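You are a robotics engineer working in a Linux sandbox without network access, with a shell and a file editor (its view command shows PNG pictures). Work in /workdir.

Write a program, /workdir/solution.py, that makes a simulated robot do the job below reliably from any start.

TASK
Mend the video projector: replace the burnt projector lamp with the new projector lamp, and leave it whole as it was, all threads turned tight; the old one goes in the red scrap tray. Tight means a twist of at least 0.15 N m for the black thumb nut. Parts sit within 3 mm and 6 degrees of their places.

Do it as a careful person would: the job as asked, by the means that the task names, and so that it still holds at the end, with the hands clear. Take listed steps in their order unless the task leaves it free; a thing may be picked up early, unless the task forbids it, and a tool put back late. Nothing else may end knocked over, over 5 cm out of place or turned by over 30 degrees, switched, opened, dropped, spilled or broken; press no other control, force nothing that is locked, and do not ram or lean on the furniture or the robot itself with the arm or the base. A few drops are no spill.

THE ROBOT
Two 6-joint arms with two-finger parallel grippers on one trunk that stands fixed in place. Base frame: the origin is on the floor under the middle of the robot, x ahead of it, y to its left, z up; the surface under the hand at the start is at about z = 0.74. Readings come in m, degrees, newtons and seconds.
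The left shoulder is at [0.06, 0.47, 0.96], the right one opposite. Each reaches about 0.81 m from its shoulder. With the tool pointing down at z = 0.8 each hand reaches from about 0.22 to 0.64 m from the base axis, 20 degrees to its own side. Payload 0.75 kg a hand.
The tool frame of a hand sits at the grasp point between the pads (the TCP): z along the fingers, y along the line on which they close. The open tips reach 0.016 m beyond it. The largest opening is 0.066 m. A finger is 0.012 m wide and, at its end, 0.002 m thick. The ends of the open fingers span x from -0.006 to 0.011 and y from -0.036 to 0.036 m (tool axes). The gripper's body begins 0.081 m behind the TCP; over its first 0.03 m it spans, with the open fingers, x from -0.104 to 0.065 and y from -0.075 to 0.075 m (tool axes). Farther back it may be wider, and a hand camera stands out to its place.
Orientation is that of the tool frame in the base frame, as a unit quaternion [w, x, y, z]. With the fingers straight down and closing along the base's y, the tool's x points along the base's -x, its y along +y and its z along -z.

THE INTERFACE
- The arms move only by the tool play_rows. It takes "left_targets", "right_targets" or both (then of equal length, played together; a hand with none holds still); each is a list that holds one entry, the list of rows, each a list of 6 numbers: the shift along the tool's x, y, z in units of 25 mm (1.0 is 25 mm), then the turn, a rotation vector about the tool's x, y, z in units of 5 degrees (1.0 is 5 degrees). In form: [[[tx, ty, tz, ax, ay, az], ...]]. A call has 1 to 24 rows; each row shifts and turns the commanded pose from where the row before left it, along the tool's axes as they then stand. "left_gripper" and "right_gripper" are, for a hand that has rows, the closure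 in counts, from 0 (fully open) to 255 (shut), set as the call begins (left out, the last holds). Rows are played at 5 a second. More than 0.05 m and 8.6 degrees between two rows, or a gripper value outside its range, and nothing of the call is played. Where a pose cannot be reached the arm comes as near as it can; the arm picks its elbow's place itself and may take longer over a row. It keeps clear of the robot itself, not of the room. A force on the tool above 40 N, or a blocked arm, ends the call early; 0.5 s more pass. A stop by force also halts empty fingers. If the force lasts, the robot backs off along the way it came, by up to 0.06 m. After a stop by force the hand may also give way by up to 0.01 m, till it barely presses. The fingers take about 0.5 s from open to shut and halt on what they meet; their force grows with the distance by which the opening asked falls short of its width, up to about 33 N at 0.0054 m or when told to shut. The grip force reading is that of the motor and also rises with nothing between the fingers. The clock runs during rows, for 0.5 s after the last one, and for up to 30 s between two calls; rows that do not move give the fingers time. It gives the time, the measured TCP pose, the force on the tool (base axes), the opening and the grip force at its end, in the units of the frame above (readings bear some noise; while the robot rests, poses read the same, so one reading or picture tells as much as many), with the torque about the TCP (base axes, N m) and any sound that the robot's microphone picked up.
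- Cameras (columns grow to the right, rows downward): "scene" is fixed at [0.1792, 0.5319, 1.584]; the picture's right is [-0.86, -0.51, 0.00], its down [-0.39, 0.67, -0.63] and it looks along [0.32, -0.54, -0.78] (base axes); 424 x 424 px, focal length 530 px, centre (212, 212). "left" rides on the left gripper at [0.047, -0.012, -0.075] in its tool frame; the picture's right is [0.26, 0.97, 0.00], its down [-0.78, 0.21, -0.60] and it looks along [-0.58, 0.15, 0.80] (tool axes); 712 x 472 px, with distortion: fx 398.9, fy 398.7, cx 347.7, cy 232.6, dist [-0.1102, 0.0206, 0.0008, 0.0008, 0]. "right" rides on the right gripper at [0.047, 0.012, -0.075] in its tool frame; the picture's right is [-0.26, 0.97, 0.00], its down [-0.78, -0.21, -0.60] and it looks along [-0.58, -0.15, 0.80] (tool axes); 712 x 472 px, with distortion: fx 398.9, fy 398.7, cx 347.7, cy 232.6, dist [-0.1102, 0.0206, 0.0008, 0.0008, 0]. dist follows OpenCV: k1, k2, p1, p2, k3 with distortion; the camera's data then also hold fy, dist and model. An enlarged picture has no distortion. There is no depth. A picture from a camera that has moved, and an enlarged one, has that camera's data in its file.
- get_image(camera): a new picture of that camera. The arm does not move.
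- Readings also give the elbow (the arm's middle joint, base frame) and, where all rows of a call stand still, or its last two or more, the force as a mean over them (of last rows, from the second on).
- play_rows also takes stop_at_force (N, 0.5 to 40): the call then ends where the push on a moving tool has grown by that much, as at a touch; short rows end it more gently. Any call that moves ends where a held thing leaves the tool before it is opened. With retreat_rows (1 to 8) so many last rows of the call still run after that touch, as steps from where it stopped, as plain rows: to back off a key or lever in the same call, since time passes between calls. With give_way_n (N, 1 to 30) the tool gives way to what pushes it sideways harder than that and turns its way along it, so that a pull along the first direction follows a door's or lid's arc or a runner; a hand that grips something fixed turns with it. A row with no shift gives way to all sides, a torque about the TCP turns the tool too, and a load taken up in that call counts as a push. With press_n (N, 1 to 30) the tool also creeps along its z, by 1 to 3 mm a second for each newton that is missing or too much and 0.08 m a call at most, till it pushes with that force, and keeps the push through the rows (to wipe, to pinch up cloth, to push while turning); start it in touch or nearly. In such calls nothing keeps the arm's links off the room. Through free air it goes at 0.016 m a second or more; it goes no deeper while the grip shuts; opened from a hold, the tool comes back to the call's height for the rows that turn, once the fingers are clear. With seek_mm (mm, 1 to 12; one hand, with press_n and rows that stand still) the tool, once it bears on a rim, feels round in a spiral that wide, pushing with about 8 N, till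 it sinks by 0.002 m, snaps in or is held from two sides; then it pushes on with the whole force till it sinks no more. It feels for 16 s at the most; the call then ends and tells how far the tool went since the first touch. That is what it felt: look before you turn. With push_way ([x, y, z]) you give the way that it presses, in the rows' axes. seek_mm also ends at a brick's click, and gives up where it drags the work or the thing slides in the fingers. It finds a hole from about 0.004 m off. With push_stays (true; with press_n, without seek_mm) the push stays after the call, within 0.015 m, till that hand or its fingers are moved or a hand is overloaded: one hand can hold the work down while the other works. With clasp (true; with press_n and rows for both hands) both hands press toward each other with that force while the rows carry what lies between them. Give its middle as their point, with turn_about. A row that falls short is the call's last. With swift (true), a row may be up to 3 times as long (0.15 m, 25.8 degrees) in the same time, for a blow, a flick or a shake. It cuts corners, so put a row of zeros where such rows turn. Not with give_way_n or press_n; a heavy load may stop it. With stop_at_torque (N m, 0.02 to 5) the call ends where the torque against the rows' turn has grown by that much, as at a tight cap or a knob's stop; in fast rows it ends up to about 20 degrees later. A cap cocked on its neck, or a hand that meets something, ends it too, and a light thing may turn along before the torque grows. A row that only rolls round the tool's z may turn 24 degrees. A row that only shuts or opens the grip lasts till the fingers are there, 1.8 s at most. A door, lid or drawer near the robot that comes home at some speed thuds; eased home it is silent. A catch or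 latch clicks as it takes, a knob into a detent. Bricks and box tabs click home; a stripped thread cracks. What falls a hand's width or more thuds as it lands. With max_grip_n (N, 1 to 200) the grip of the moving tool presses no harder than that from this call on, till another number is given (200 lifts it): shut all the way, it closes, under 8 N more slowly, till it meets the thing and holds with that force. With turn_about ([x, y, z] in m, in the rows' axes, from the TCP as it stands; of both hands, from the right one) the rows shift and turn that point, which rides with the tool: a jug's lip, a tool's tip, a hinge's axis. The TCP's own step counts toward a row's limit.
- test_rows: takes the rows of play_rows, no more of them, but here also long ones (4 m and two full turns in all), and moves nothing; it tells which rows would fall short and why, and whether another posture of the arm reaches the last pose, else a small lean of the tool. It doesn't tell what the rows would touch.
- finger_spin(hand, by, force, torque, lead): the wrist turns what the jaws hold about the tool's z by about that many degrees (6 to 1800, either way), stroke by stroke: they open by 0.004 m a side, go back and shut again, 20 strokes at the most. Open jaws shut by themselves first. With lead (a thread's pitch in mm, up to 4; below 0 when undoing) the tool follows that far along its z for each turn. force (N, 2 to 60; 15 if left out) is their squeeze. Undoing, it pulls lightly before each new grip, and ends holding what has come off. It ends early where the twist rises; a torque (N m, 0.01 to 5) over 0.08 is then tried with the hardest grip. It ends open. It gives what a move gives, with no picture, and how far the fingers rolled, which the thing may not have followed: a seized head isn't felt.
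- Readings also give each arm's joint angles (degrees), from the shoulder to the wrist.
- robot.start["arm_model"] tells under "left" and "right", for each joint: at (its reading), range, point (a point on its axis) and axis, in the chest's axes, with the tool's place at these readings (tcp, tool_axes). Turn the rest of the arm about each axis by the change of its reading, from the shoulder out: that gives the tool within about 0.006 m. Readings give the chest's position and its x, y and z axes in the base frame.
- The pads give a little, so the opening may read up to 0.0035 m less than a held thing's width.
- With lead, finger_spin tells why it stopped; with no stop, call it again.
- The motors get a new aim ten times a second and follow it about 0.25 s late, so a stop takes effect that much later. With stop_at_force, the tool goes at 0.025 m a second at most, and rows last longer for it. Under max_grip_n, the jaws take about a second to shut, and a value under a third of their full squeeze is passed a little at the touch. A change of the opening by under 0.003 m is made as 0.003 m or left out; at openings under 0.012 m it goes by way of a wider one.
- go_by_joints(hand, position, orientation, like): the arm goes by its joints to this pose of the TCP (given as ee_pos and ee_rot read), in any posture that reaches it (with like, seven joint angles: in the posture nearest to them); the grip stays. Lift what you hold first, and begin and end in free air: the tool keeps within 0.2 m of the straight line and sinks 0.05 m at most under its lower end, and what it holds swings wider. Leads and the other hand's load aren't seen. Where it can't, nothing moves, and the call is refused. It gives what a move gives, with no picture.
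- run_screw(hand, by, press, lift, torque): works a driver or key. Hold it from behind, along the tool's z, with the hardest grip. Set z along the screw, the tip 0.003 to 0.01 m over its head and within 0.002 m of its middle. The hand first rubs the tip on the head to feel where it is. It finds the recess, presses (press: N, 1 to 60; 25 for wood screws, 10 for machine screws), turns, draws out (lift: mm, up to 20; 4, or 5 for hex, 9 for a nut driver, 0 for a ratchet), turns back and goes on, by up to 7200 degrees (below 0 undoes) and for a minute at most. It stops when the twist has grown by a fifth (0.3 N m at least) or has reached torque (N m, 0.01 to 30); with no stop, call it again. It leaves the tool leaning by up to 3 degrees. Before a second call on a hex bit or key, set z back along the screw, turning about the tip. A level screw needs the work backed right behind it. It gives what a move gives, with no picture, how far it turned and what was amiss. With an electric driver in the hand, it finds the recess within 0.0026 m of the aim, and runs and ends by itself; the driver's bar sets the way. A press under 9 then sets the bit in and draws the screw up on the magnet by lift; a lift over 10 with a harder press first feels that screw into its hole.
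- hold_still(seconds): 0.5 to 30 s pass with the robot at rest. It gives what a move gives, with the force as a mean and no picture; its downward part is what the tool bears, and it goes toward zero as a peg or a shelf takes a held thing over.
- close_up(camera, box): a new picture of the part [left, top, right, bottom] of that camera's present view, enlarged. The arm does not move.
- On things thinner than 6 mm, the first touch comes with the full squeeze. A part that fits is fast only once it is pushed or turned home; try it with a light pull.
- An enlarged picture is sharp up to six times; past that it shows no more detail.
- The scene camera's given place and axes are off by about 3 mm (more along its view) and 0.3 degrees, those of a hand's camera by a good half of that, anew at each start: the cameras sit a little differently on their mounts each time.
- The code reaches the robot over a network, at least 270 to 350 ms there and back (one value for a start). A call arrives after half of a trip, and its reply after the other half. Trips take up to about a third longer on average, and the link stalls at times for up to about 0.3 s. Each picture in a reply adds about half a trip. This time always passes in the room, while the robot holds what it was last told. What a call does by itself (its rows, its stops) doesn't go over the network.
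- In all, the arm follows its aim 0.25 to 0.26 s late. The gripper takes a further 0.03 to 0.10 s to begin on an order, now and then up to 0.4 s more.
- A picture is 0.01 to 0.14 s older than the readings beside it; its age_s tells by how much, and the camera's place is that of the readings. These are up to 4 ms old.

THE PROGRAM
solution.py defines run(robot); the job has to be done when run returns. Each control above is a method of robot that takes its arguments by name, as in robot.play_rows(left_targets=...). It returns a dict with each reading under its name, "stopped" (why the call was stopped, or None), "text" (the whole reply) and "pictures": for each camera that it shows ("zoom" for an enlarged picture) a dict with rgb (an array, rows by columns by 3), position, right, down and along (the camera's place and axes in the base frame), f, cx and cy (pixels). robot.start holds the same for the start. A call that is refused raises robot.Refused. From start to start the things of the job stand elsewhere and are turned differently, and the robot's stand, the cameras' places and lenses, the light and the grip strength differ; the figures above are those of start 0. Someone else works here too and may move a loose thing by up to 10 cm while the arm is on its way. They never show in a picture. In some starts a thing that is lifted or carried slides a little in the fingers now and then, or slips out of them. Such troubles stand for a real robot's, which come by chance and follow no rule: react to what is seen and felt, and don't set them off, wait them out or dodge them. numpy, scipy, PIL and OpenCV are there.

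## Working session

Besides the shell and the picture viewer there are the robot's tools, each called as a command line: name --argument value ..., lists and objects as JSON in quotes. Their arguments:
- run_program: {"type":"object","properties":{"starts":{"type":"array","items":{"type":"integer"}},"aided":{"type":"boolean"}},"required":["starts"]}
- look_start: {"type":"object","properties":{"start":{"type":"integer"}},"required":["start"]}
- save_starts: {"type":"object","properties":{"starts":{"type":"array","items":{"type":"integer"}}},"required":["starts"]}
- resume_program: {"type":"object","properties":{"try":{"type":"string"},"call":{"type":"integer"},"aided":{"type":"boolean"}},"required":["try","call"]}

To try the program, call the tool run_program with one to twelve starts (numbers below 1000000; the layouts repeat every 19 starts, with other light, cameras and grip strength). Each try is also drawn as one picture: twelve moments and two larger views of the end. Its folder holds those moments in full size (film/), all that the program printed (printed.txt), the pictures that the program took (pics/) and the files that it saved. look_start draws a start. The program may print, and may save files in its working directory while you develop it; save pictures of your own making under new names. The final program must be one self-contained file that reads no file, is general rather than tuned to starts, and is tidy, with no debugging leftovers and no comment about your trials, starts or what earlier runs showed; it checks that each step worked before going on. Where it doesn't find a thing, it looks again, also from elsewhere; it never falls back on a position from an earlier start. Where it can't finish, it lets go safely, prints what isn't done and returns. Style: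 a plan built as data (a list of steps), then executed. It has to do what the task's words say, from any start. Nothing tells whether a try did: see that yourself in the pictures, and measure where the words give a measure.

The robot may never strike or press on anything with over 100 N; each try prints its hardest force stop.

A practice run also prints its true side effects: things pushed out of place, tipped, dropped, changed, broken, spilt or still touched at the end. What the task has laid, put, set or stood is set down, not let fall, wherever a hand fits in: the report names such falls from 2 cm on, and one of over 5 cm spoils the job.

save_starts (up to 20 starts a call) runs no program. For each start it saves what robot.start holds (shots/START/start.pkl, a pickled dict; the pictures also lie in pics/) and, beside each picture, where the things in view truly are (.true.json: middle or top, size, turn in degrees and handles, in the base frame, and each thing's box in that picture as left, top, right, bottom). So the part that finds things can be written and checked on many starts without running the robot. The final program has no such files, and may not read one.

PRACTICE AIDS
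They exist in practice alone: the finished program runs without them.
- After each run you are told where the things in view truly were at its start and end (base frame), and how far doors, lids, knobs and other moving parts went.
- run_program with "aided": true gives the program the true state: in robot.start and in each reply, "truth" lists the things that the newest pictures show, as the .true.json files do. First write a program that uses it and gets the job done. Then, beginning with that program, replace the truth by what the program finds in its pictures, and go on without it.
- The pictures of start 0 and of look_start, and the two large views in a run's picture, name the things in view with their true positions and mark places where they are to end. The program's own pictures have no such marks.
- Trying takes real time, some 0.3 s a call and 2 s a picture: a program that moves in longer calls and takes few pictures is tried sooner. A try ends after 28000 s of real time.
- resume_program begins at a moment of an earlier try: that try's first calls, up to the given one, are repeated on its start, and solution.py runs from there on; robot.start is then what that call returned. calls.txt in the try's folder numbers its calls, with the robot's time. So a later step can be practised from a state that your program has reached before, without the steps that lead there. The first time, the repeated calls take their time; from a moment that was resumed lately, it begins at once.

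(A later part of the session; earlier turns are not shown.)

```bash
cd /workdir; cat src/d_arm.py src/e_things.py src/g_run.py src/z_dev.py
```

```text
# ---------------------------------------------------------------- arms

JOINTS = [0, 1, 3, 4, 5, 6]
FRICTION = np.radians([0.2, 0.55, 0.35, 0.1, 0.1, 0.3])
WEIGHTLESS = np.array([1, 0, 0, 0, 0, 1], bool)
LEVER = np.array([1, 1, 1, 0.3, 0.3, 0.3])
STRAIGHT = np.radians(30)
WRIST_LIMIT = 163
TOUCH = 5
TCP = np.zeros(3)


class Arm:
    """One arm. Its poses are true ones: the readings, put right by what its camera has shown.

    The joints rest short of their aim, so each aim leads the wanted angle by the joint's friction
    and by what the readings have shown to be missing.
    """

    def __init__(self, bot, side):
        self.bot, self.side = bot, side
        start = bot.robot.start
        model = start["arm_model"][side]
        chest = pose(start["chest position"], nearest_rotation(start["chest axes"]))
        self.zero = np.radians(model["at"])[JOINTS]
        self.limits = np.radians(model["range"])[JOINTS]
        self.points = apply(chest, model["point"])[JOINTS]
        self.axes = unit(np.array(model["axis"]) @ chest[:3, :3].T)[JOINTS]
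        self.tool = chest @ pose(model["tcp"], nearest_rotation(model["tool_axes"]))
        self.roll_sign = np.sign(self.axes[5] @ self.tool[:3, 2])
        self.sent, self.q = self.reading(), self.joints()
        self.home = pose((0.33, np.sign(self.points[0][1]) * 0.42, 1.02)) @ DOWN
        self.error, self.lead, self.sense = np.zeros((3, 6))
        self.sighted, self.aligned, self.load = None, False, None
        self.mount, self.calibrated = inverse(self.reading()) @ camera_of(start["pictures"][side]), False
        self.calibrate(start["pictures"][side])

    def calibrate(self, picture):
        """Find the camera's true place on the hand from how it sees the open fingers."""
        shape, view = jaws(self.get("grip_width"), np.sign(self.mount[1, 3])), View(picture, self.mount)
        seen, share, _ = view.find(shape, np.eye(4), self.mount, (3, 3, 5, 0.2, 0.2, 0.2), 36, 0)
        if share > 0.6:
            self.mount, self.calibrated = inverse(seen) @ self.mount, True

    # ------------------------------------------------------------ kinematics

    def forward(self, q):
        """Tool pose as read, and its Jacobian."""
        T, axes, points = np.eye(4), [], []
        for axis, point, angle in zip(self.axes, self.points, q - self.zero):
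            axes.append(T[:3, :3] @ axis)
            points.append(apply(T, point))
            R = cv2.Rodrigues(axis * angle)[0]
            T = T @ pose(point - R @ point, R)
        T = T @ self.tool
        return T, np.vstack([np.cross(axes, T[:3, 3] - np.array(points)).T, np.array(axes).T])

    def solve(self, T, q, straight=STRAIGHT):
        """Joint angles near q for the read pose T; the tool leans where the elbow would get too straight."""
        q, weights = q.copy(), LEVER ** 2.7
        for _ in range(50):
            now, J = self.forward(q)
            J, miss = J * weights[:, None], gap(now, T) * weights
            step = np.linalg.solve(J.T @ J + 1e-9 * np.eye(6), J.T @ miss)
            if q[2] + step[2] < straight:
                bend = max(straight - q[2], -0.3)
                step = np.insert(np.linalg.lstsq(np.delete(J, 2, 1), miss - J[:, 2] * bend, rcond=None)[0], 2, bend)
            q += step / max(1, np.abs(step).max() / 0.3)
            if np.abs(step).max() < 1e-5:
                break
        return q

    def get(self, name):
        return self.bot.state[f"{self.side}_{name}"]

    def reading(self):
        return pose(self.get("ee_pos"), Rotation.from_quat(np.roll(self.get("ee_rot"), -1)).as_matrix())

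    def joints(self):
        return self.solve(self.reading(), np.radians(self.get("joint angles"))[JOINTS], 0.1)

    def outward(self, T):
        """The turn from straight ahead to the direction in which a pose lies from the shoulder."""
        x, y = T[:2, 3] - self.points[0][:2]
        return turn("z", np.degrees(np.arctan2(y, x)))

    def distance(self, T):
        return np.linalg.norm(T[:2, 3] - self.points[0][:2])

    def corrected(self, T, way=1):
        """The true pose for a read one, or the other way round. The error swings with the arm."""
        return nudged(T, way * (self.error.reshape(2, 3) @ self.outward(T)[:3, :3].T).ravel())

    def believe(self, T):
        """Take T as the tool's true pose."""
        self.error = (gap(self.reading(), T).reshape(2, 3) @ self.outward(self.reading())[:3, :3]).ravel()

    def at(self):
        return self.corrected(self.reading())

    def goal(self):
        return self.corrected(self.forward(self.q)[0])

    def joints_for(self, T, near):
        return self.solve(self.corrected(T, -1), near)

    def roll_for(self, T):
        return (yaw_of(self.outward(T)) - yaw_of(T) + 180) % 360 - 180

    def strain(self, T):
        """Degrees by which the pose T takes the joints past their comfortable range."""
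        roll = self.roll_for(T)
        T = T @ turn("z", -roll)
        q = self.joints_for(T, self.joints_for(pose(T[:3, 3]) @ self.outward(T) @ DOWN, self.zero))
        miss = np.linalg.norm(gap(self.corrected(self.forward(q)[0]), T) * LEVER)
        room = np.degrees(np.minimum(q - self.limits[:, 0], self.limits[:, 1] - q)[:5].min())
        return max(38 - np.degrees(q[2]) + 0.6 * miss / MM, 8 - room, abs(roll) - WRIST_LIMIT + 8, 0)

    def wrist(self):
        """Roll of the wrist about the tool's z, in degrees."""
        return np.degrees(self.q[5]) * self.roll_sign

    def twist(self):
        """Torque with which the wrist turns clockwise, its own friction included."""
        return -np.dot(self.get("moment"), self.reading()[:3, 2])

    # ------------------------------------------------------------ motion

    def send(self, aims, closure=None, **options):
        """Play commanded poses as rows; gives the reason of a stop, or None."""
        if closure is not None:
            options[f"{self.side}_gripper"] = int(closure)
        rows = []
        for aim in aims:
            step = untwist(inverse(self.sent) @ aim)
            limit = 23.95 if np.abs(step[:5]).max() < 1e-7 else 8.5
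            count = int(max(np.linalg.norm(step[:3]) / 0.049, np.degrees(np.linalg.norm(step[3:])) / limit)) + 1
            for i in range(count):
                shift = twist(step * i / count)[:3, :3].T @ step[:3]
                rows.append(np.round(np.r_[shift / 0.025, np.degrees(step[3:]) / 5] / count, 6).tolist())
            self.sent = aim
        for first in range(0, len(rows), 24):
            reply = self.bot.call("play_rows", **{f"{self.side}_targets": [rows[first:first + 24]]}, **options)
            if "now the measured" in reply["text"]:
                self.sent = self.reading()
            if reply["stopped"]:
                self.q, self.sense = self.joints(), np.zeros(6)
                return reply["stopped"]
        return None

    def aim(self):
        return self.forward(self.q + self.lead + FRICTION * self.sense)[0]

    def route(self, T, step):
        """Joint angles along a straight line to T, turning the way round that the wrist allows."""
        start = self.goal()
        shift = T[:3, 3] - start[:3, 3]
        short = (yaw_of(T) - yaw_of(start) + 180) % 360 - 180
        for swing in (short, short - 360 * np.sign(short)):
            rest = gap(start, turn("z", -swing) @ T)[3:]
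            angle = np.hypot(swing, np.degrees(np.linalg.norm(rest)))
            count = int(np.ceil(max(np.linalg.norm(shift) / step, angle / 7, 1)))
            path = [self.q]
            for t in np.arange(1, count + 1) / count:
                R = (turn("z", swing * t) @ nudged(start, np.r_[0, 0, 0, rest * t]))[:3, :3]
                path.append(self.joints_for(pose(start[:3, 3] + shift * t, R), path[-1]))
            if abs(np.degrees(path[-1][5])) < WRIST_LIMIT + 14:
                break
        return path[1:]

    def move(self, T, step=0.03, closure=None):
        """Move through free air."""
        path, aims = self.route(T, step), []
        moving = np.ptp([self.q] + path, axis=0) > np.radians(0.3)
        self.lead = np.where(moving & WEIGHTLESS, 0, self.lead)
        for q in path:
            self.q, self.sense = q, np.where(moving, np.sign(q - self.q), self.sense)
            aims.append(self.aim())
        stopped = self.send(aims + aims[-1:], closure)
        if stopped:
            raise Trouble(f"the {self.side} arm was {stopped}")

    def take_stock(self):
        """Go on from where the joints truly are, with the same aim."""
        q = self.joints()
        self.q, self.lead = q, np.clip(self.q + self.lead - q, -0.15, 0.15)

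    def steer(self, T, point=None):
        """One step from where the tool truly is toward T. Given a point that rides with the tool, the wrist alone
        brings it over its place, and the heavy joints only see to the height."""
        self.take_stock()
        now, q = self.at(), self.q
        miss = gap(now, T)
        wanted = self.solve(nudged(self.reading(), miss if point is None else miss * np.eye(6)[2]), q, min(q[2], STRAIGHT))
        if point is not None:
            J = self.forward(q)[1]
            J[:3] += np.cross(J[3:].T, now[:3, :3] @ point).T
            wanted[3:] += np.linalg.solve(J[[0, 1, 5], 3:], np.r_[(apply(T, point) - apply(now, point))[:2], miss[5]])
        self.sense = np.where(np.abs(wanted - q) > np.radians(0.1), np.sign(wanted - q), self.sense)
        aims = []
        for t in np.linspace(0, 0.87, int(np.linalg.norm(miss[:3]) / (3 * MM)) + 2)[1:]:
            self.q = q + t * (wanted - q)
            aims.append(self.aim())
        return self.send(aims + aims[-1:])

    def lift_to(self, height):
        """Go straight up to at least this height."""
        for _ in range(5):
            short = height - self.at()[2, 3]
            if short < 0:
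                return
            self.take_stock()
            self.move(up(short + 6 * MM) @ self.at(), 0.01)
        raise Trouble(f"the {self.side} hand doesn't come up")

    def settle(self, T, within, point=TCP):
        """Move to T in free air, and correct until a point that rides with the tool is over its place."""
        if np.linalg.norm(gap(self.at(), T) * LEVER) > 12 * MM:
            self.move(T, 0.008)
        for attempt in range(8):
            miss, turned = apply(T, point) - apply(self.at(), point), np.degrees(gap(self.at(), T)[3:])
            aside, level = np.linalg.norm(miss[:2]), abs(miss[2]) < 3.5 * MM
            rough = attempt < 3 and (aside > 4 * MM or np.linalg.norm(turned[:2]) > 1.5)
            if level and not rough and aside < within and abs(turned[2]) < within / MM:
                return True
            if self.steer(up(-miss[2] * level) @ T, None if rough else point):
                break
        return False

    def sink(self, T, point=TCP, guided=0.0, beyond=0.0):
        """Lower the tool step by step to T, or beyond, until it bears on something. A point is kept over its place
        while it is higher than where something guides it. Gives the height over T at which it came to rest."""
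        limit, lead, height = np.inf, self.lead, np.inf
        for _ in range(30):
            before, height = height, self.at()[2, 3] - T[2, 3]
            push = self.get("force")[2] - limit
            rubbing = 5 * MM < height < min(guided, before - 0.7 * MM) and push < 1.5 * TOUCH
            if push > 0 and not rubbing:
                self.q, self.lead = self.joints(), lead
                break
            if height < 1.2 * MM - beyond:
                break
            self.take_stock()
            lead = lead if push > 0 else self.lead
            to_go = height - guided if height > guided - 3 * MM else height
            step = min(max(0.7 * to_go * (push < 0), 3.2 * MM), 16 * MM, height + beyond + 0.7 * MM)
            if self.steer(up(height - step) @ T, point) if height > guided else self.steer(up(-step) @ self.at()):
                self.lead = lead
                break
            limit = min(limit, np.clip(self.get("force")[2], 1.5, 7) + TOUCH)
        return self.at()[2, 3] - T[2, 3]

    def roll(self, end):
        """Turn the wrist alone to an angle."""
        self.sense = np.r_[np.zeros(5), self.sense[5]]
        start, degrees = self.aim(), end - self.wrist()
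        turns = np.linspace(0, degrees, int(abs(degrees) / 23.9) + 2)[1:]
        self.q = self.q + np.r_[np.zeros(5), np.radians(degrees) * self.roll_sign]
        self.send([start] + [start @ turn("z", angle) for angle in turns])

    def fingers(self, closure, rows=4, **options):
        return self.send([self.aim()] * rows, closure, **options)


# ---------------------------------------------------------------- things

BOARD, CASE_TOP = 0.752, 0.830
CLEAR_HEIGHT = CASE_TOP + 56 * MM
FINGERTIP = 17 * MM
HOVER, LOW = 45 * MM, 16 * MM
PITCH, THREAD = 1 * MM, 6 * MM
TIGHT = 0.15
HARDEST, SLIPPING = 200, 25
MOST_LEAN, SPARE = 21, 10
WIDEST = 66 * MM


def at_mm(x, y, z=0):
    return pose(np.array([x, y, z]) * MM)


def passing(width):
    """How far the fingers open to pass a thing of some width."""
    return np.clip(width + 13 * MM, 38 * MM, WIDEST)


def closure(opening):
    return 255 * (1 - opening / WIDEST)


class Thing:
    """A thing of the job. It rides on a base (another thing, a hand or None for the room).

    boxes: the room that it takes (x range, y range, top); grip: the tool's pose on it; handle: the x and y size of
    what the fingers take; seat: its place in the projector; perch: where it rests before it is screwed down;
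    entry: the height over the perch from which it is guided; spots: where each hand likes to lay it aside.
    """

    def __init__(self, name, shape, boxes, grip=None, handle=(0, 0), seat=np.eye(4), entry=0, spots=None):
        self.name, self.shape, self.boxes, self.grip, self.seat, self.spots = name, shape, boxes, grip, seat, spots
        self.handle, self.entry, self.round = np.array(handle) * MM, entry * MM, shape.period == 0
        self.perch = up(THREAD * self.round) @ seat
        self.base, self.local, self.astray, self.width = None, None, False, 0.0

    def span(self, grip):
        """The width between the fingers in a grip."""
        return self.handle[np.abs(grip[:2, 1]).argmax()]

    @property
    def closure(self):
        return closure(passing(self.width))

    def at(self):
        return self.local if self.base is None else self.base.at() @ self.local

    def put(self, base, T):
        self.base, self.local, self.astray = base, T if base is None else inverse(base.at()) @ T, False

    def mislay(self):
        """Take it to have come to rest anyhow, somewhere under its last place."""
        self.base, self.local, self.astray = None, self.at(), True

    def sole(self, T):
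        x0, x1, y0, y1, _ = self.boxes[0]
        return apply(T, np.array(list(product(np.linspace(x0, x1, 7), np.linspace(y0, y1, 7), [0]))) * MM)

    def top(self):
        return self.at()[2, 3] + self.boxes[0][4] * MM

    def depth(self, points):
        """How far the deepest of some points lies within it, in mm; negative where they keep clear."""
        x, y, z = apply(inverse(self.at()), points).T / MM
        return max(np.min([x - x0, x1 - x, y - y0, y1 - y, top - z], axis=0).max() for x0, x1, y0, y1, top in self.boxes)


def make_things():
    lamp = dict(boxes=[(-35, 35, -29, 29, 67)], grip=at_mm(-22.7, 0, 71) @ DOWN @ turn("z", 90), handle=(11.5, 31),
                seat=at_mm(0, 0, -52), entry=52, spots={"right": (-165, 0), "left": (-165, 100)})
    nut = dict(shape=NUT, boxes=[(-13, 13, -13, 13, 14)], grip=at_mm(0, 0, 20) @ DOWN, handle=(25, 25), entry=6,
               spots={"right": (-180, -165), "left": (-180, 165)})
    things = [
        Thing("projector", PROJECTOR, [(-95, 94, -84, 194, 0), (-111, -90, 110, 180, 0),
                                       *((-6, 6, y - 6, y + 6, STUD_TOP) for y in (-STUD, STUD))]),
        Thing("tray", TRAY, [(-62, 62, -62, 62, 4), (-62, -56, -62, 62, 28), (56, 62, -62, 62, 28),
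                             (-62, 62, -62, -56, 28), (-62, 62, 56, 62, 28)]),
        Thing("old lamp", OLD_LAMP, **lamp),
        Thing("new lamp", NEW_LAMP, **lamp),
        Thing("bar", BAR, [(-10, 10, -64, 64, 18)], at_mm(0, 0, 26) @ DOWN, handle=(13.8, 39.6),
              seat=at_mm(0, 0), entry=STUD_TOP, spots={"right": (-165, -30), "left": (-165, 30)}),
        Thing("cover", COVER, [(-48, 48, -72, 72, 21), (-28, 28, -6, 6, 36)], at_mm(0, 0, 40.5) @ DOWN, handle=(56, 12),
              seat=at_mm(0, 0), entry=STUD_TOP - 18, spots={"right": (-90, -180), "left": (-150, 285)}),
        Thing("right nut", seat=at_mm(0, -STUD, 21), **nut),
        Thing("left nut", seat=at_mm(0, STUD, 21), **nut)]
    return {thing.name: thing for thing in things}


def run(robot):
    job = Job(robot)
    for number, (action, *names) in enumerate(PLAN):
        if not job.attempt(getattr(job, action), *(job.things[name] for name in names)):
            job.give_up()
            print("Not done:", "; ".join(" ".join(step).replace("_", " ") for step in PLAN[number:]))
            return
    print("The lamp is replaced and the projector is whole again.")


# ================================================================ development harness
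import pickle, base64, traceback, time
np.set_printoptions(precision=1, suppress=True, linewidth=200, floatmode="fixed")
JOB = [None]
def log(*a):
    with open("log.txt", "a") as f: print(f"{JOB[0].state['time_s']:6.1f}", *a, file=f)
def d6(x): return f"{x[:3]*1e3}{np.degrees(x[3:])}"
def wrap(cls, name, before=None, after=None):
    f = getattr(cls, name)
    def g(s, *a, **k):
        b = before(s, *a, **k) if before else None
        r = f(s, *a, **k)
        if after: after(s, b, r, *a, **k)
        return r
    setattr(cls, name, g)
FITS = []; N = [0, 0]
wrap(View, "find", after=lambda s, b, r, shape, *a, **k: FITS.append((s, shape, r)))
def mark(tag):
    v, shape, r = max(FITS, key=lambda f: merit(f[2])); im = JOB[0].canvas
    for u in v.edges(shape, r[0])[1]: cv2.circle(im, (int(u[0]*16), int(u[1]*16)), 14, (0, 255, 0), -1, cv2.LINE_AA, 4)
    cv2.imwrite(f"v{N[0]:03d}.jpg", im, [cv2.IMWRITE_JPEG_QUALITY, 88])
    t = " ".join(f"{f[2][1]:.2f}/{f[2][2]}" for f in FITS); FITS.clear(); return f"v{N[0]:03d} {tag} {t}"
def shot(s, b, r, camera):
    pic = dict(s.picture); pic["rgb"] = cv2.imencode(".png", pic["rgb"])[1]
    pickle.dump(dict(pic=pic, camera=camera, snap=snap(s), state={k: v for k, v in s.state.items() if k not in ("pictures", "arm_model")}), open(f"v{N[0]:03d}.pkl", "wb"))
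wrap(Job, "shoot", after=shot)
def fresh(s, b, r, name, **k):
    if name == "get_image": N[0] += 1; s.canvas = r["pictures"][k["camera"]]["rgb"][:, :, ::-1].copy(); FITS.clear()
wrap(Job, "call", after=fresh)
wrap(Job, "sight", lambda s, arm, t, roam=0: (arm.error.copy(), t.at()), lambda s, b, r, arm, t, roam=0: log(mark(f"sight {arm.side[0]} {t.name}"), "OK" if r else "FAIL", "err", d6(arm.error), "moved", gap(b[1], t.at())[:2]*1e3, f"{np.degrees(gap(b[1], t.at())[5]):.1f}"))
wrap(Job, "sight_load", lambda s, arm, **k: arm.load.local, lambda s, b, r, arm, **k: log(mark(f"load {arm.load.name}"), "change", d6(gap(b, arm.load.local))))
wrap(Job, "offset", after=lambda s, b, r, arm, t: log(mark(f"stands {t.name}"), None if r is None else d6(r)))
def called(s, b, r, name, **k):
    N[1] += 1
    extra = [l for l in r["text"].split("\n") if "sound" in l.lower() or "short" in l.lower() or "heard" in l.lower()]
    if r.get("stopped") or extra or name == "finger_spin": log("  !!", name, r.get("stopped"), extra, r["text"][:300] if name == "finger_spin" else "")
wrap(Job, "call", after=called)
def traced(s, b, r, aims, closure=None, **k):
    import sys
    f, names = sys._getframe(2), []
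    while f and len(names) < 3:
        if f.f_code.co_name not in ("g", "follow"): names.append(f.f_code.co_name)
        f = f.f_back
    with open("trace.txt", "a") as o: print(f"{s.bot.state['time_s']:6.1f} {s.side[0]} {'<'.join(names)[:24]:24s} n{len(aims):2d} z{s.at()[2,3]*1e3:6.1f} off", d6(gap(s.goal(), s.at())), "aim-q", " ".join(f"{v:5.2f}" for v in np.degrees(s.q + s.lead + FRICTION * s.sense - s.joints())), "F", np.round(s.get("force")).astype(int), f"w{s.get('grip_width')*1e3:.1f} M{s.twist():.2f}", file=o)
    with open("trace.pkl", "ab") as o: pickle.dump(dict(t=s.bot.state["time_s"], side=s.side, who=names, n=len(aims), q=s.q, aim=s.q + s.lead + FRICTION * s.sense, at=s.joints(), F=s.get("force"), M=s.get("moment"), stop=r), o)
wrap(Arm, "send", after=traced)
wrap(Arm, "calibrate", lambda s, p: s.mount, lambda s, b, r, p: print("mount", s.side, s.calibrated, d6(gap(b, s.mount))) if not s.calibrated else None)
def pt(s, T, point=np.zeros(3)):
    e = gap(T, s.at()); e[:3] = apply(s.at(), point) - apply(T, point); return d6(e)
wrap(Arm, "settle", lambda s, *a, **k: N[1], lambda s, b, r, T, within, point=np.zeros(3): (N[1] > b) and log("  settle", r, N[1]-b, pt(s, T, point)))
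wrap(Arm, "sink", lambda s, *a, **k: N[1], lambda s, b, r, T, point=np.zeros(3), *a, **k: log("  sink", N[1]-b, pt(s, T, point), "F", s.get("force")))
wrap(Job, "stroke", lambda s, arm, *a, **k: arm.at(), lambda s, b, r, arm, nut, *a, **k: log("  stroke", f"{r*1e3:.2f} rise {(nut.local[2,3]-nut.seat[2,3])*1e3:.1f}", gap(b, arm.at())[:3]*1e3, "w", arm.get("grip_width"), f"M {arm.twist():.2f}"))
wrap(Job, "choose_grip", after=lambda s, b, r, t, *a, **k: log("  grip", t.name, r and (r[0].side, round(tilt_of(r[1])), round(yaw_of(r[1])))))
wrap(Job, "free_spot", after=lambda s, b, r, t, *a: log("  spot", t.load.name, (inverse(s.board) @ r)[:2, 3]*1e3))
def snap(job):
    ref = lambda o: None if o is None else getattr(o, "side", None) or o.name
    return dict(t=job.state["time_s"], n=N[0], board=job.board,
        arms={a.side: {k: (ref(v) if k == "load" else v) for k, v in a.__dict__.items() if k != "bot"} for a in job.arms},
        things={n: (ref(t.base), t.local, t.width) for n, t in job.things.items()}, astray=[n for n, t in job.things.items() if t.astray])
def restore(robot, d):
    job = Job.__new__(Job); job.robot = robot; job.state = dict(robot.start); job.things = make_things(); job.arms = []
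    job.projector, job.cover, job.tray = (job.things[n] for n in ("projector", "cover", "tray")); job.board = d["board"]; job.blocked = []; N[0] = d["n"]
    for side, v in d["arms"].items():
        a = Arm.__new__(Arm); a.__dict__.update(v); a.bot = job; a.load = job.things.get(v["load"]); job.arms.append(a)
    names = {**job.things, **{a.side: a for a in job.arms}, None: None}
    for n, (b, T, w) in d["things"].items(): job.things[n].base, job.things[n].local, job.things[n].width = names[b], T, w
    return job
class Cap(Exception): pass
def capped(s, b, r, name, **k):
    if s.state["time_s"] > CAP[0]: raise Cap()
wrap(Job, "call", after=capped); CAP = [0]
_print = print
def print(*a, **k):
    _print(*a, **k)
    if not k and JOB[0]: log("PRINT", *a)
def run(robot):
    CAP[0] = 1750 if not BLOB else robot.start["time_s"] + SPAN
    job = JOB[0] = restore(robot, pickle.loads(base64.b64decode(BLOB))) if BLOB else Job(robot)
    try:
        for i, (action, *names) in list(enumerate(PLAN))[FIRST:LAST]:
            log("=====", i, action, names); pickle.dump(snap(job), open(f"ck{i}.pkl", "wb"))
            if not job.attempt(getattr(job, action), *(job.things[n] for n in names)):
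                job.give_up(); print("Not done", i, action, names); return
    except Cap:
        return print("CAP")
    pickle.dump(snap(job), open(f"ck{LAST}.pkl", "wb")); log("DONE")
SPAN = 900
```

```bash
cd /workdir; cat src/a_math.py src/b_shapes.py src/c_vision.py; cat dv4.py; cat stats.py; ls runs runs/026* | head -60
```

```text
"""Replace the lamp of a video projector.

Things are found by matching their edges in the pictures. Each sighting also corrects the reading of the hand that
took the picture. PLAN, at the end, lists the steps; each checks its result and is tried again after a mishap.
"""
from itertools import product

import cv2
import numpy as np
from scipy.spatial import ConvexHull
from scipy.spatial.transform import Rotation

MM = 0.001
DOWN = np.diag([-1.0, 1.0, -1.0, 1.0])


class Trouble(Exception):
    """A step did not work out."""


# ---------------------------------------------------------------- poses

def pose(position=(0, 0, 0), rotation=np.eye(3)):
    T = np.eye(4)
    T[:3, :3], T[:3, 3] = rotation, position
    return T


def twist(vector):
    """Pose from a shift and a rotation vector."""
    vector = np.asarray(vector, float)
    return pose(vector[:3], cv2.Rodrigues(vector[3:])[0])


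def untwist(T):
    return np.r_[T[:3, 3], Rotation.from_matrix(T[:3, :3]).as_rotvec()]


def turn(axis, degrees):
    return twist(np.r_[0, 0, 0, np.eye(3)["xyz".index(axis)] * np.radians(degrees)])


def up(height):
    return pose((0, 0, height))


def inverse(T):
    return pose(-T[:3, :3].T @ T[:3, 3], T[:3, :3].T)


def apply(T, points):
    return np.asarray(points) @ T[:3, :3].T + T[:3, 3]


def unit(v):
    return v / (np.linalg.norm(v, axis=-1, keepdims=True) + 1e-12)


def yaw_of(T):
    """Heading in degrees, taken from the y axis."""
    return np.degrees(np.arctan2(-T[0, 1], T[1, 1]))


def tilt_of(T):
    return np.degrees(np.arccos(np.clip(abs(T[2, 2]), 0, 1)))


def nearest_rotation(columns):
    u, _, vt = np.linalg.svd(np.array(columns, float).T)
    return u @ vt


def gap(A, B):
    """Shift and rotation vector, in base axes, that lead from pose A to pose B."""
    return np.r_[B[:3, 3] - A[:3, 3], Rotation.from_matrix(B[:3, :3] @ A[:3, :3].T).as_rotvec()]


def nudged(T, vector):
    """T shifted and turned about its own origin, in base axes."""
    return pose(T[:3, 3] + vector[:3], twist(vector)[:3, :3] @ T[:3, :3])



# ---------------------------------------------------------------- shapes (in mm, origin under the middle)

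DARK, LIGHT, RED, YELLOW, EITHER = range(5)
CUES = np.float32([[-1, -1, -1], [1, 1, 1], [2, -1, -1], [1, 1, -2], [1, 1, 1]]) / 3
Z = np.array([0.0, 0.0, 1.0])


def oblong(x0, x1, y0, y1):
    return [(x0, y0), (x1, y0), (x1, y1), (x0, y1)]


def circle(radius, x=0, y=0, sides=16):
    return [(x + radius * np.cos(a), y + radius * np.sin(a)) for a in np.arange(sides) * 2 * np.pi / sides]


def edge(a, b, inward, cue, face=Z, other=-Z, spacing=3, least=1, radius=0):
    """Samples of an edge, or of the axis of a rounded one; it shows where just one of its faces is turned to the camera."""
    count = max(least, round(np.linalg.norm(b - a) / spacing))
    return [np.r_[(a + (b - a) * (i + 0.5) / count) * MM, unit(b - a), inward, face, other, cue, radius * MM]
            for i in range(count)]


def walls(corners, z):
    """Ends and outward normal of each side of a counterclockwise polygon."""
    points = np.array([(x, y, z) for x, y in corners], float)
    return [(a, b, unit(np.cross(b - a, Z))) for a, b in zip(points, np.roll(points, -1, 0))]


def patch(corners, z, cue, spacing=3, least=1):
    """Outline of a level patch that stands out from its surroundings by the cue."""
    return [sample for a, b, out in walls(corners, z) for sample in edge(a, b, -out, cue, Z, -Z, spacing, least)]


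def prism(corners, bottom, top, cue, radius=0, spacing=3):
    """Silhouette of an upright prism; that of an oblong may have its edges rounded by a radius."""
    corners = corners - radius * np.sign(corners - np.mean(corners, 0))
    sides, rise, samples = walls(corners, bottom + radius), Z * (top - bottom - 2 * radius), []
    for (a, b, out), (_, _, before) in zip(sides, sides[-1:] + sides):
        for start, end, other in ((a, b, -Z), (a + rise, b + rise, Z), (a, a + rise, before)):
            samples += edge(start, end, -out - other, cue, out, other, spacing, 1, radius)
    return samples


def hull(points):
    return ConvexHull(np.array(points) * MM).equations


def block(corners, bottom, top):
    """A solid that hides edges, slightly shrunk so that it spares its own."""
    return hull([(x, y, z) for x, y in corners for z in (bottom, top)]) + [0, 0, 0, 0.3 * MM]


def fingers(opening):
    """The fingers and their bases as solids."""
    finger = [(8, 0, 17), (8, 3.5, 17), (-3, 0, 20), (-3, 3.5, 20), (15, 0, -20), (16, 19, -20),
              (22, 0, -45), (22, 32, -45), (-23, 0, -42), (-23, 32, -42)]
    base = [(x, y, z) for x, z in circle(20, 3, -45, 12) + [(-30, -75), (25, -75)] for y in (8, 55)]
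    return [hull([(x, side * (y + opening / MM / 2 - 1), z) for x, y, z in part])
            for part in (finger, base) for side in (-1, 1)]


def underside(opening):
    """Points of the hand that touch first on its way down: fingers, their bases, the camera with its view, and body."""
    half = opening / MM / 2
    layers = [(17, -6, 11, half + 4), (0, -12, 14, half + 12), (-25, -23, 24, half + 42),
              (-45, 24, 44, 10), (-62, 30, 80, 35), (-81, -104, 65, 75)]
    return np.array([(x, y, z) for z, x0, x1, y1 in layers for x in np.linspace(x0, x1, int((x1 - x0) / 10) + 2)
                     for y in np.linspace(-y1, y1, int(y1 / 5) + 2)]) * MM


class Shape:
    """Edges to look for (outlines, and marks that look the same against any background), solids that hide edges,
    the turn in degrees after which it looks the same, and points of it that are red."""

    def __init__(self, outlines, marks=(), solids=(), period=360, red=()):
        self.edges, self.solids, self.period = np.vstack([*outlines, *marks]), solids, period
        self.middle, self.red = self.edges[:, :3].mean(0), np.reshape(red, (-1, 3)) * MM
        self.marks = Shape(marks, (), solids, period) if marks else self


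def jaws(opening, camera_side):
    """The fingers' silhouettes as their camera sees them; it sits nearer to one of them."""
    near = [(14.83, 16.59, -16.54), (8.21, 0.48, 18.22), (-1.35, -0.07, 16.13), (-25.85, 6.72, -49.88)]
    far = [(16.09, 18.66, -22.28), (8.49, 0.03, 16.99), (-1.5, -0.29, 16.28), (-22.22, 5.65, -40.28)]
    outlines = []
    for side, corners in ((camera_side, near), (-camera_side, far)):
        corners = (np.array(corners) + (0, opening / MM / 2, 0)) * (1, side, 1)
        outlines += [edge(a, b, unit(corners.mean(0) - (a + b) / 2), DARK, spacing=2) for a, b in zip(corners, corners[1:])]
    return Shape(outlines)


STUD, STUD_TOP = 56, 33
STUDS = [circle(3, 0, y) for y in (-STUD, STUD)]
BUTTONS = [circle(6.2, 48.2 + x, 140.2 + y) for x, y in ((0, 0), (18, 0), (-18, 0), (0, 19), (0, -19))]
SLOTS = [oblong(-30, 30, y - 1.5, y + 1.5) for y in (-36, -29, -22, -15, 15, 22, 29, 36)]
LID, STRIP, STRIP_GRIP = oblong(-47.8, 47.8, -71.9, 71.9), oblong(-7.9, 7.9, -63.8, 63.8), oblong(-6.75, 6.75, -19.7, 19.7)
ARROW_HEAD = [(24.9, 7.4), (30.1, 7.4), (22.1, 21.2), (14.1, 7.4), (19.2, 7.4)]
LAMP_BODY = oblong(-35.1, 35.1, -29.1, 29.1)
LAMP_SOLIDS = [block(oblong(-34, 34, -28, 28), 1, 51), block(oblong(-28.5, -17, -15.5, 15.5), 52, 67)]

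PROJECTOR = Shape(
    [prism(oblong(-95.2, 95.2, -85.4, 195.3), -74, 0, LIGHT, 3.7, 6), *(prism(stud, 0, 31.7, EITHER) for stud in STUDS)],
    [patch(oblong(-39.8, 39.6, -33.55, 33.55), -0.9, DARK, 2), patch([(-31, 36.9), (-13, 36.9), (-22, 51.3)], 0, RED, 2),
     patch(oblong(-86.8, -56.9, -64.9, 64.9), 0, YELLOW), *(patch(button, 0, DARK) for button in BUTTONS)],
    [block(oblong(-92, 92, -82, 192), -70, -5)])
COVER = Shape(
    [patch(LID, 20.8, EITHER)],
    [*(patch(slot, 21, DARK, 6, 3) for slot in SLOTS), *(patch(circle(3.95, 0, y), 20.7, EITHER) for y in (-STUD, STUD))],
    [block(LID, 0, 20.8), block(oblong(-28, 28, -6, 6), 21, 36)], 180)
BAR = Shape(
    [prism(STRIP, 0, 8.6, YELLOW), patch(STRIP_GRIP, 17, EITHER), *(patch(circle(3.7, 0, y), 8.6, EITHER) for y in (-STUD, STUD))],
    [], [block(STRIP, 0, 8.6), block(STRIP_GRIP, 8.6, 17)], 180)
NUT = Shape([prism(circle(12.75, sides=72), 5.7, 13.6, DARK)], [], [block(circle(12), 6, 13)], 0)
NEW_LAMP = Shape(
    [prism(LAMP_BODY, 0, 52.2, DARK, 1.5)],
    [patch(oblong(12, 32.2, -23.1, 23.1), 52.5, LIGHT, 2), patch([(19.2, -4.6), (24.9, -4.6)] + ARROW_HEAD, 52.5, RED, 2)],
    LAMP_SOLIDS)
OLD_LAMP = Shape(
    [prism(LAMP_BODY, 0, 52.2, EITHER, 1.5)],
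    [patch(circle(9, 22.5, -12.9), 52.5, DARK), patch([(19.2, 2.1), (24.9, 2.1)] + ARROW_HEAD, 52.5, RED, 2)],
    LAMP_SOLIDS)
TRAY = Shape([patch(oblong(-61.2, 61.2, -61.2, 61.2), 28, RED, 4)], [], [], 90, [(x, y, 25) for x, y in circle(55, sides=32)])


# ---------------------------------------------------------------- pictures

def sample(image, pixels):
    pixels = pixels.astype(np.float32)
    return cv2.remap(image, pixels[..., 0], pixels[..., 1], cv2.INTER_LINEAR, borderMode=cv2.BORDER_REPLICATE)


def hides(planes, eye, points):
    """Which points a convex solid hides from the eye."""
    rate = (points - eye) @ planes[:, :3].T + 1e-12
    reach = -(planes[:, :3] @ eye + planes[:, 3]) / rate
    enters, leaves = np.where(rate < 0, reach, -np.inf).max(1), np.where(rate > 0, reach, np.inf).min(1)
    return (enters < leaves) & (enters < 1) & (leaves > 0)


def camera_of(picture):
    return pose(picture["position"], nearest_rotation([picture["right"], picture["down"], picture["along"]]))


def merit(fit):
    _, share, count = fit
    return share * count ** 0.3


class View:
    """A picture with its camera. Solids, given with their poses, hide what is looked for."""

    def __init__(self, picture, camera):
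        self.image = cv2.GaussianBlur(picture["rgb"].astype(np.float32), (0, 0), 0.8) + 14
        self.size = np.array(self.image.shape[1::-1])
        self.focal = np.array([picture["f"], picture.get("fy", picture["f"])])
        self.centre = np.array([picture["cx"], picture["cy"]])
        self.dist = np.array(picture.get("dist", np.zeros(5)), float)
        self.pose, self.eye = camera, camera[:3, 3]
        self.solids, self.maps = [], {}

    def pixels(self, points):
        local = (points - self.eye) @ self.pose[:3, :3]
        x, y = np.clip(local[..., :2] / np.maximum(local[..., 2:], 1e-3), -2, 2).T
        k1, k2, p1, p2, _ = self.dist
        r = x * x + y * y
        k = 1 + k1 * r + k2 * r * r
        bent = [x * k + 2 * p1 * x * y + p2 * (r + 2 * x * x), y * k + p1 * (r + 2 * y * y) + 2 * p2 * x * y]
        return np.array(bent).T * self.focal + self.centre

    def ray(self, pixel):
        flat = cv2.undistortPoints(((pixel - self.centre) / self.focal).reshape(1, 1, 2), np.eye(3), self.dist)
        return self.pose[:3, :3] @ np.append(flat, 1)

    def shows(self, points, solids, margin=-4):
        pixels = self.pixels(points)
        shown = ((pixels > -margin) & (pixels < self.size + margin)).all(1)
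        for place, solid in solids:
            back = inverse(place)
            shown &= ~hides(solid, apply(back, self.eye), apply(back, points))
        return shown

    def lacks_red(self, shape, T):
        points = apply(T, shape.red)
        pixels = self.pixels(points)[self.shows(points, self.solids)]
        return len(pixels) < 3 or np.median(np.log(sample(self.image, pixels[None])) @ CUES[RED]) < 0.3

    def edges(self, shape, T, margin=-4):
        """The samples of a shape at T that should show: points, pixels, inward normals and cues."""
        E = shape.edges.copy()
        sight = apply(inverse(T), self.eye) - E[:, :3]
        across = unit(np.cross(E[:, 3:6], sight))
        E[:, :3] -= across * np.sign((across * E[:, 6:9]).sum(1, keepdims=True)) * E[:, 16:]
        E = E[(sight * E[:, 9:12]).sum(1) * (sight * E[:, 12:15]).sum(1) < 0]
        E = E[self.shows(apply(T, E[:, :3]), [(T, own) for own in shape.solids] + self.solids * (margin < 0), margin)]
        points = apply(T, E[:, :3])
        pixels = self.pixels(points)
        along, inward = (self.pixels(points + 1e-4 * E[:, i:i + 3] @ T[:3, :3].T) - pixels for i in (3, 6))
        normals = unit(along[:, ::-1] * [-1, 1])
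        normals *= np.where((normals * inward).sum(1) < 0, -1, 1)[:, None]
        return E[:, :3], pixels, normals, E[:, 15].astype(int)

    def evidence(self, cue, sector, stride, pad):
        """How much each pixel looks like an edge of one cue and direction."""
        if cue not in self.maps:
            level = cv2.GaussianBlur(np.log(self.image) @ CUES[cue], (0, 0), 0.5 * stride)
            self.maps[cue] = [cv2.Sobel(level, cv2.CV_32F, dx, 1 - dx)[::stride, ::stride] / 8 for dx in (1, 0)]
        if (cue, sector, pad) not in self.maps:
            gx, gy = self.maps[cue]
            strength = np.hypot(gx, gy) + 1e-6
            match = (gx * np.cos(sector * np.pi / 12) + gy * np.sin(sector * np.pi / 12)) / strength
            match = np.abs(match) if cue == EITHER else np.maximum(match, 0)
            match = (match ** 6 * strength ** 2 / (strength ** 2 + 0.025 ** 2)).astype(np.float32)
            self.maps[cue, sector, pad] = np.pad(cv2.GaussianBlur(match, (0, 0), 0.8), pad)
        return self.maps[cue, sector, pad]

    def slide(self, shape, T, radius):
        """Best place of a shape within some pixels of where T shows it: its score and its pose."""
        stride = 2 if self.size[0] > 500 else 1
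        _, pixels, normals, cues = self.edges(shape, T, radius / 2)
        if len(pixels) < 12:
            return 0, T
        pick = slice(None, None, len(pixels) // 130 + 1)
        sectors = np.round(np.arctan2(normals[:, 1], normals[:, 0]) * 12 / np.pi).astype(int) % 24
        r = int(radius / stride)
        total = np.zeros((2 * r + 1, 2 * r + 1), np.float32)
        for (u, v), cue, sector in zip(np.round(pixels[pick] / stride).astype(int) + r + 2, cues[pick], sectors[pick]):
            total += self.evidence(cue, sector, stride, 2 * r + 2)[v:v + 2 * r + 1, u:u + 2 * r + 1]
        shift = (np.array(np.unravel_index(total.argmax(), total.shape))[::-1] - r) * stride
        depth = (apply(T, shape.middle) - self.eye) @ self.pose[:3, 2]
        moved = (self.ray(pixels.mean(0) + shift) - self.ray(pixels.mean(0))) * depth
        return total.max() / len(pixels[pick]) * np.sqrt(len(pixels)), pose(moved) @ T

    def measure(self, pixels, normals, cues, reach):
        """How far along each normal the nearest edge lies, within a reach in pixels, and whether there is one."""
        steps = np.arange(-reach - 1, reach + 1.1, 0.5)
        profile = sample(self.image, pixels[:, None] + steps[:, None] * normals[:, None])
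        slope = ((profile[:, 2:] - profile[:, :-2]) / profile.mean(1)[:, None] * CUES[cues][:, None]).sum(2)
        slope = np.where(cues[:, None] == EITHER, np.abs(slope), slope)
        crests = slope[:, 1:-1] * (slope[:, 1:-1] >= np.maximum(slope[:, :-2], slope[:, 2:]))
        peak = (crests / (1 + (steps[2:-2] / reach) ** 2)).argmax(1) + 1
        before, best, after = (slope[np.arange(len(peak)), peak + i] for i in (-1, 0, 1))
        bend = np.minimum(before - 2 * best + after, -1e-9)
        offset = steps[peak + 1] + np.clip(0.25 * (before - after) / bend, -0.5, 0.5)
        return offset, (best > 0.03) & (best >= before) & (best >= after)

    def fit(self, shape, T, expected, pivot, spread):
        """Pull the edges of a shape at T onto those in the picture.

        The pose may differ from the expected one by a spread (mm, degrees) about the axes of a pivot, or else its own.
        Gives the pose, and the share and the number of samples that lie on an edge.
        """
        pivot = expected @ pose(shape.middle) if pivot is None else pivot
        stiffness = np.diag(1 / np.r_[np.array(spread[:3]) * MM, np.radians(spread[3:])] ** 2)
        back = inverse(pivot) @ expected
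        state = untwist(inverse(pivot) @ T @ inverse(back))
        for reach in (10, 7, 5, 4, 3, 2, 2):
            points, pixels, normals, cues = self.edges(shape, pivot @ twist(state) @ back)
            if len(points) < 12:
                return T, 0, 0
            offset, found = self.measure(pixels, normals, cues, reach)
            J = np.array([((self.pixels(apply(pivot @ twist(state + 1e-5 * axis) @ back, points)) - pixels)
                           * normals).sum(1) / 1e-5 for axis in np.eye(6)]).T
            change = np.zeros(6)
            for _ in range(6):
                weight = 0.5 * found / (1 + ((offset - J @ change) / (0.2 * reach + 0.1)) ** 2)
                change = np.linalg.solve(J.T @ (J * weight[:, None]) + stiffness, J.T @ (weight * offset) - stiffness @ state)
            state = state + change
        T = pivot @ twist(state) @ back
        allowed = np.maximum(1.2, 0.45 * MM * self.focal[0] / np.linalg.norm(apply(T, points) - self.eye, axis=1))
        good = found & (np.abs(offset - J @ change) < allowed) & (not (len(shape.red) and self.lacks_red(shape, T)))
        return T, good.mean(), good.sum()

    def find(self, shape, expected, pivot, spread, radius, swing, roam=0, allowed=lambda T: True):
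        """Search round the expected pose: by pixels, by degrees of heading and by metres over the table."""
        middle = apply(expected, shape.middle)
        swing = min(swing, shape.period / 2)
        yaws = np.linspace(-swing, swing, 2 * int(np.ceil(swing / (3 if swing < 20 else 6))) + 1)
        tile = np.linalg.norm(middle - self.eye) * 1.2 * radius / self.focal[0]
        offsets = np.arange(-int(roam / tile + 0.5), int(roam / tile + 0.5) + 1) * tile
        heights = (0,) if roam or spread[2] < 3 else (-7 * MM, 0, 7 * MM)
        guesses = [self.slide(shape, pose((x, y, z)) @ expected @ turn("z", yaw), radius)
                   for x in offsets for y in offsets for z in heights for yaw in yaws]
        fits = []
        for _, T in sorted(guesses, key=lambda guess: -guess[0]):
            way = apply(T, shape.middle) - self.eye
            level = pose(way * (middle[2] - self.eye[2] - way[2]) / way[2]) @ T
            if len(fits) < 4 and allowed(level):
                start = self.slide(shape, level, 12)[1] if roam else T
                fits.append(self.fit(shape, start, level if roam else expected, pivot, spread))
        return max(fits, key=merit, default=(expected, 0, 0))
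import sys,pickle,json,glob,os
exec(''.join(open(f'/workdir/src/{f}.py').read() for f in ('a_math','b_shapes','c_vision','d_arm','e_things','f_job')))
np.set_printoptions(precision=2, suppress=True, linewidth=200, floatmode="fixed")
def ld(f):
    d=pickle.load(open(f,'rb')); d['pic']['rgb']=cv2.imdecode(d['pic']['rgb'],1); return d
def reading(st,side): return pose(st[side+'_ee_pos'], Rotation.from_quat(np.roll(st[side+'_ee_rot'],-1)).as_matrix())
def toolview(pic,st,side): return View(pic,inverse(reading(st,side))@camera_of(pic))
def gam(im,g=0.5): return (255*(im/255.)**g).astype(np.uint8)

def mk(run,v):
    d=ld(f'{run}/v{v:03d}.pkl')
    class R: pass
    r=R(); r.start=pickle.load(open(f'/workdir/shots/0/start.pkl','rb')); j=Job(r); j.state.update(d['state']); j.picture=d['pic']; sn=d['snap']; j.board=sn['board']
    for a in j.arms: a.__dict__.update(sn['arms'][a.side]); a.load=j.things.get(a.load)
    if '019_' in run:
        for a in j.arms: a.believe(nudged(a.reading(),a.error))
    names={**j.things,**{a.side:a for a in j.arms},None:None}
    for n,(b,T,w) in sn['things'].items(): j.things[n].base,j.things[n].local,j.things[n].width=names[b],T,w
    return j,names.get(d['camera'])
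_mk=mk
def mk(run,v):
    j,a=_mk(run,v)
    if j.board is not None and j.tray.local is None: j.tray.local=j.board@at_mm(40,-190)
    return j,a
_mk2=mk
def mk(run,v):
    j,a=_mk2(run,v)
    for n in ld(f'{run}/v{v:03d}.pkl')['snap'].get('astray',[]): j.things[n].astray=True
    return j,a
import glob,sys,re
for r in sorted(glob.glob(f'runs/{sys.argv[1]}_start*')):
    L=open(r+'/log.txt').read().split('\n'); steps=[]; 
    for l in L:
        if '=====' in l: steps.append([l])
        elif steps and l: steps[-1].append(l)
    out=[]
    for s in steps:
        i=int(s[0].split()[2]); t=float(s[-1].split()[0])-float(s[0].split()[0])
        n=sum('  sink' in l for l in s); f=sum('FAIL' in l for l in s); u=sum('settle False' in l for l in s)
        out.append(f"{i}:{t:.0f}/{n}"+('F%d'%f if f else '')+('u%d'%u if u else ''))
    print(r.split('start')[1],' '.join(out))
runs:
002_start8
003_start3
004_start3
005_start3
005_start8
006_start3
007_start3
008_start3
009_start3
010_start3
011_start3
011_start8
012_start18
012_start3
012_start5
012_start8
013_start3
014_start0
014_start1
014_start10
014_start18
014_start2
014_start4
014_start5
014_start8
015_start0
015_start1
016_start1
017_start0
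017_start18
017_start3
017_start5
017_start6
017_start9
021_start100
021_start101
021_start102
021_start104
021_start105
021_start106
021_start108
021_start109
021_start113
021_start114
021_start115
021_start117
022_start100
022_start102
022_start113
023_start190
023_start193
023_start195
023_start196
023_start197
023_start198
023_start199
023_start201
023_start202
023_start203
```

```bash
cd /workdir; ls runs | tail -n 40; python3 stats.py 025; python3 stats.py 026; df -h . | tail -n 1
```

```text
023_start197
023_start198
023_start199
023_start201
023_start202
023_start203
023_start206
023_start208
024_start209
024_start210
024_start212
024_start214
024_start215
024_start216
024_start218
024_start227
025_start300
025_start301
025_start302
025_start303
025_start304
025_start305
025_start306
025_start307
025_start308
025_start309
025_start310
025_start311
026_start312
026_start313
026_start314
026_start315
026_start316
026_start317
026_start318
026_start319
026_start320
026_start321
026_start322
026_start328
300 0:29/0 1:160/8 2:40/2 3:165/8 4:40/2 5:53/2 6:41/2 7:53/2 8:161/5u1 9:68/2u1 10:53/2 11:52/2 12:171/7 13:64/2F1 14:212/8 15:6/0
301 0:28/0 1:148/8 2:40/2 3:156/8 4:44/2 5:42/2 6:40/2 7:54/2 8:113/4 9:53/2 10:54/2 11:48/2 12:168/7 13:69/3u1 14:169/7 15:5/0
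302 0:28/0 1:157/8 2:40/2 3:192/10 4:41/2 5:52/2 6:49/2 7:52/2 8:117/4 9:56/2 10:62/2u1 11:66/3 12:168/7 13:52/2 14:173/7 15:8/0
303 0:29/0 1:158/8 2:43/2 3:159/8 4:43/2 5:47/2 6:43/2 7:54/2 8:124/4 9:60/2 10:54/2 11:46/2 12:181/7 13:60/2u1 14:167/7 15:6/0
304 0:29/0 1:161/8 2:42/2 3:200/10 4:42/2 5:48/2 6:46/2 7:56/2 8:130/4 9:67/2u1 10:56/2 11:51/2 12:196/7 13:52/2 14:188/8 15:6/0
305 0:38/0 1:152/8 2:42/2 3:164/8 4:42/2 5:49/2 6:40/2 7:52/2 8:115/4 9:62/2 10:56/2 11:54/2 12:176/7 13:56/2 14:174/7 15:9/0
306 0:30/0 1:157/8 2:40/2 3:160/8 4:42/2 5:46/2 6:40/2 7:53/2 8:117/4 9:65/2F1 10:53/2 11:45/2 12:173/7 13:50/2 14:211/8 15:6/0
307 0:28/0 1:152/8 2:38/2 3:163/8 4:39/2 5:43/2 6:42/2 7:56/2 8:120/4 9:65/2u1 10:65/3 11:51/2 12:170/7 13:64/3 14:168/7 15:6/0
308 0:29/0 1:146/8 2:41/2 3:177/9 4:39/2 5:47/2 6:40/2 7:46/2 8:169/6 9:81/2F2 10:54/2 11:47/2 12:140/7 13:53/2 14:185/7 15:8/0
309 0:27/0 1:165/8 2:44/2 3:154/8 4:38/2 5:39/2 6:42/2 7:108/4 8:66/2 9:60/2 10:52/2 11:276/16u2 12:171/7 13:45/2 14:166/7 15:6/0
310 0:28/0 1:145/8 2:41/2 3:153/8 4:43/2 5:45/2 6:45/2 7:49/2 8:115/4 9:50/2 10:75/3 11:49/2 12:172/7 13:46/2 14:197/7 15:6/0
311 0:27/0 1:151/8 2:64/3 3:156/8 4:40/2 5:40/2 6:38/2 7:50/2 8:131/4u1 9:55/2 10:48/2 11:47/2 12:166/7 13:45/2 14:184/8 15:9/0
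312 0:0/0
313 0:0/0
314 0:0/0
315 0:28/0 1:250/9 2:50/2 3:178/8 4:46/2 5:49/2 6:48/2 7:128/4 8:70/2 9:71/2u1 10:419/19u2 11:61/2 12:180/7 13:65/2 14:91/4
316 0:28/0 1:258/9 2:48/2 3:188/8 4:52/2 5:51/2 6:49/2 7:119/4 8:72/2 9:66/2 10:64/2 11:61/2 12:191/7 13:65/2u1 14:173/7 15:7/0
317 0:11/0
318 0:28/0 1:233/8 2:50/2 3:676/30 4:48/2 5:55/2 6:53/2 7:58/2 8:450/3F30
319 0:27/0 1:229/8 2:44/2 3:174/8 4:47/2 5:48/2 6:45/2 7:63/2 8:138/4 9:162/4F2 10:57/2 11:51/2 12:190/7 13:54/2 14:206/7 15:9/0
320 0:27/0 1:226/8 2:46/2 3:175/8 4:46/2 5:41/2 6:49/2 7:56/2 8:132/4 9:62/2 10:56/2F1 11:51/2 12:185/7 13:74/2F1u1 14:188/7 15:6/0
321 0:28/0 1:38/2
322 0:29/0 1:240/8 2:48/2 3:203/9 4:52/2 5:50/2 6:50/2 7:59/2 8:134/4 9:68/2 10:68/2 11:52/2 12:196/7 13:485/24u4
328 0:26/0 1:239/8 2:46/2 3:174/8 4:44/2 5:49/2 6:48/2 7:115/4 8:77/2 9:75/2u1 10:106/4 11:76/3u1 12:188/8 13:59/2 14:194/7 15:9/0
/dev/vda        252G  7.2G   75G   9% /
```

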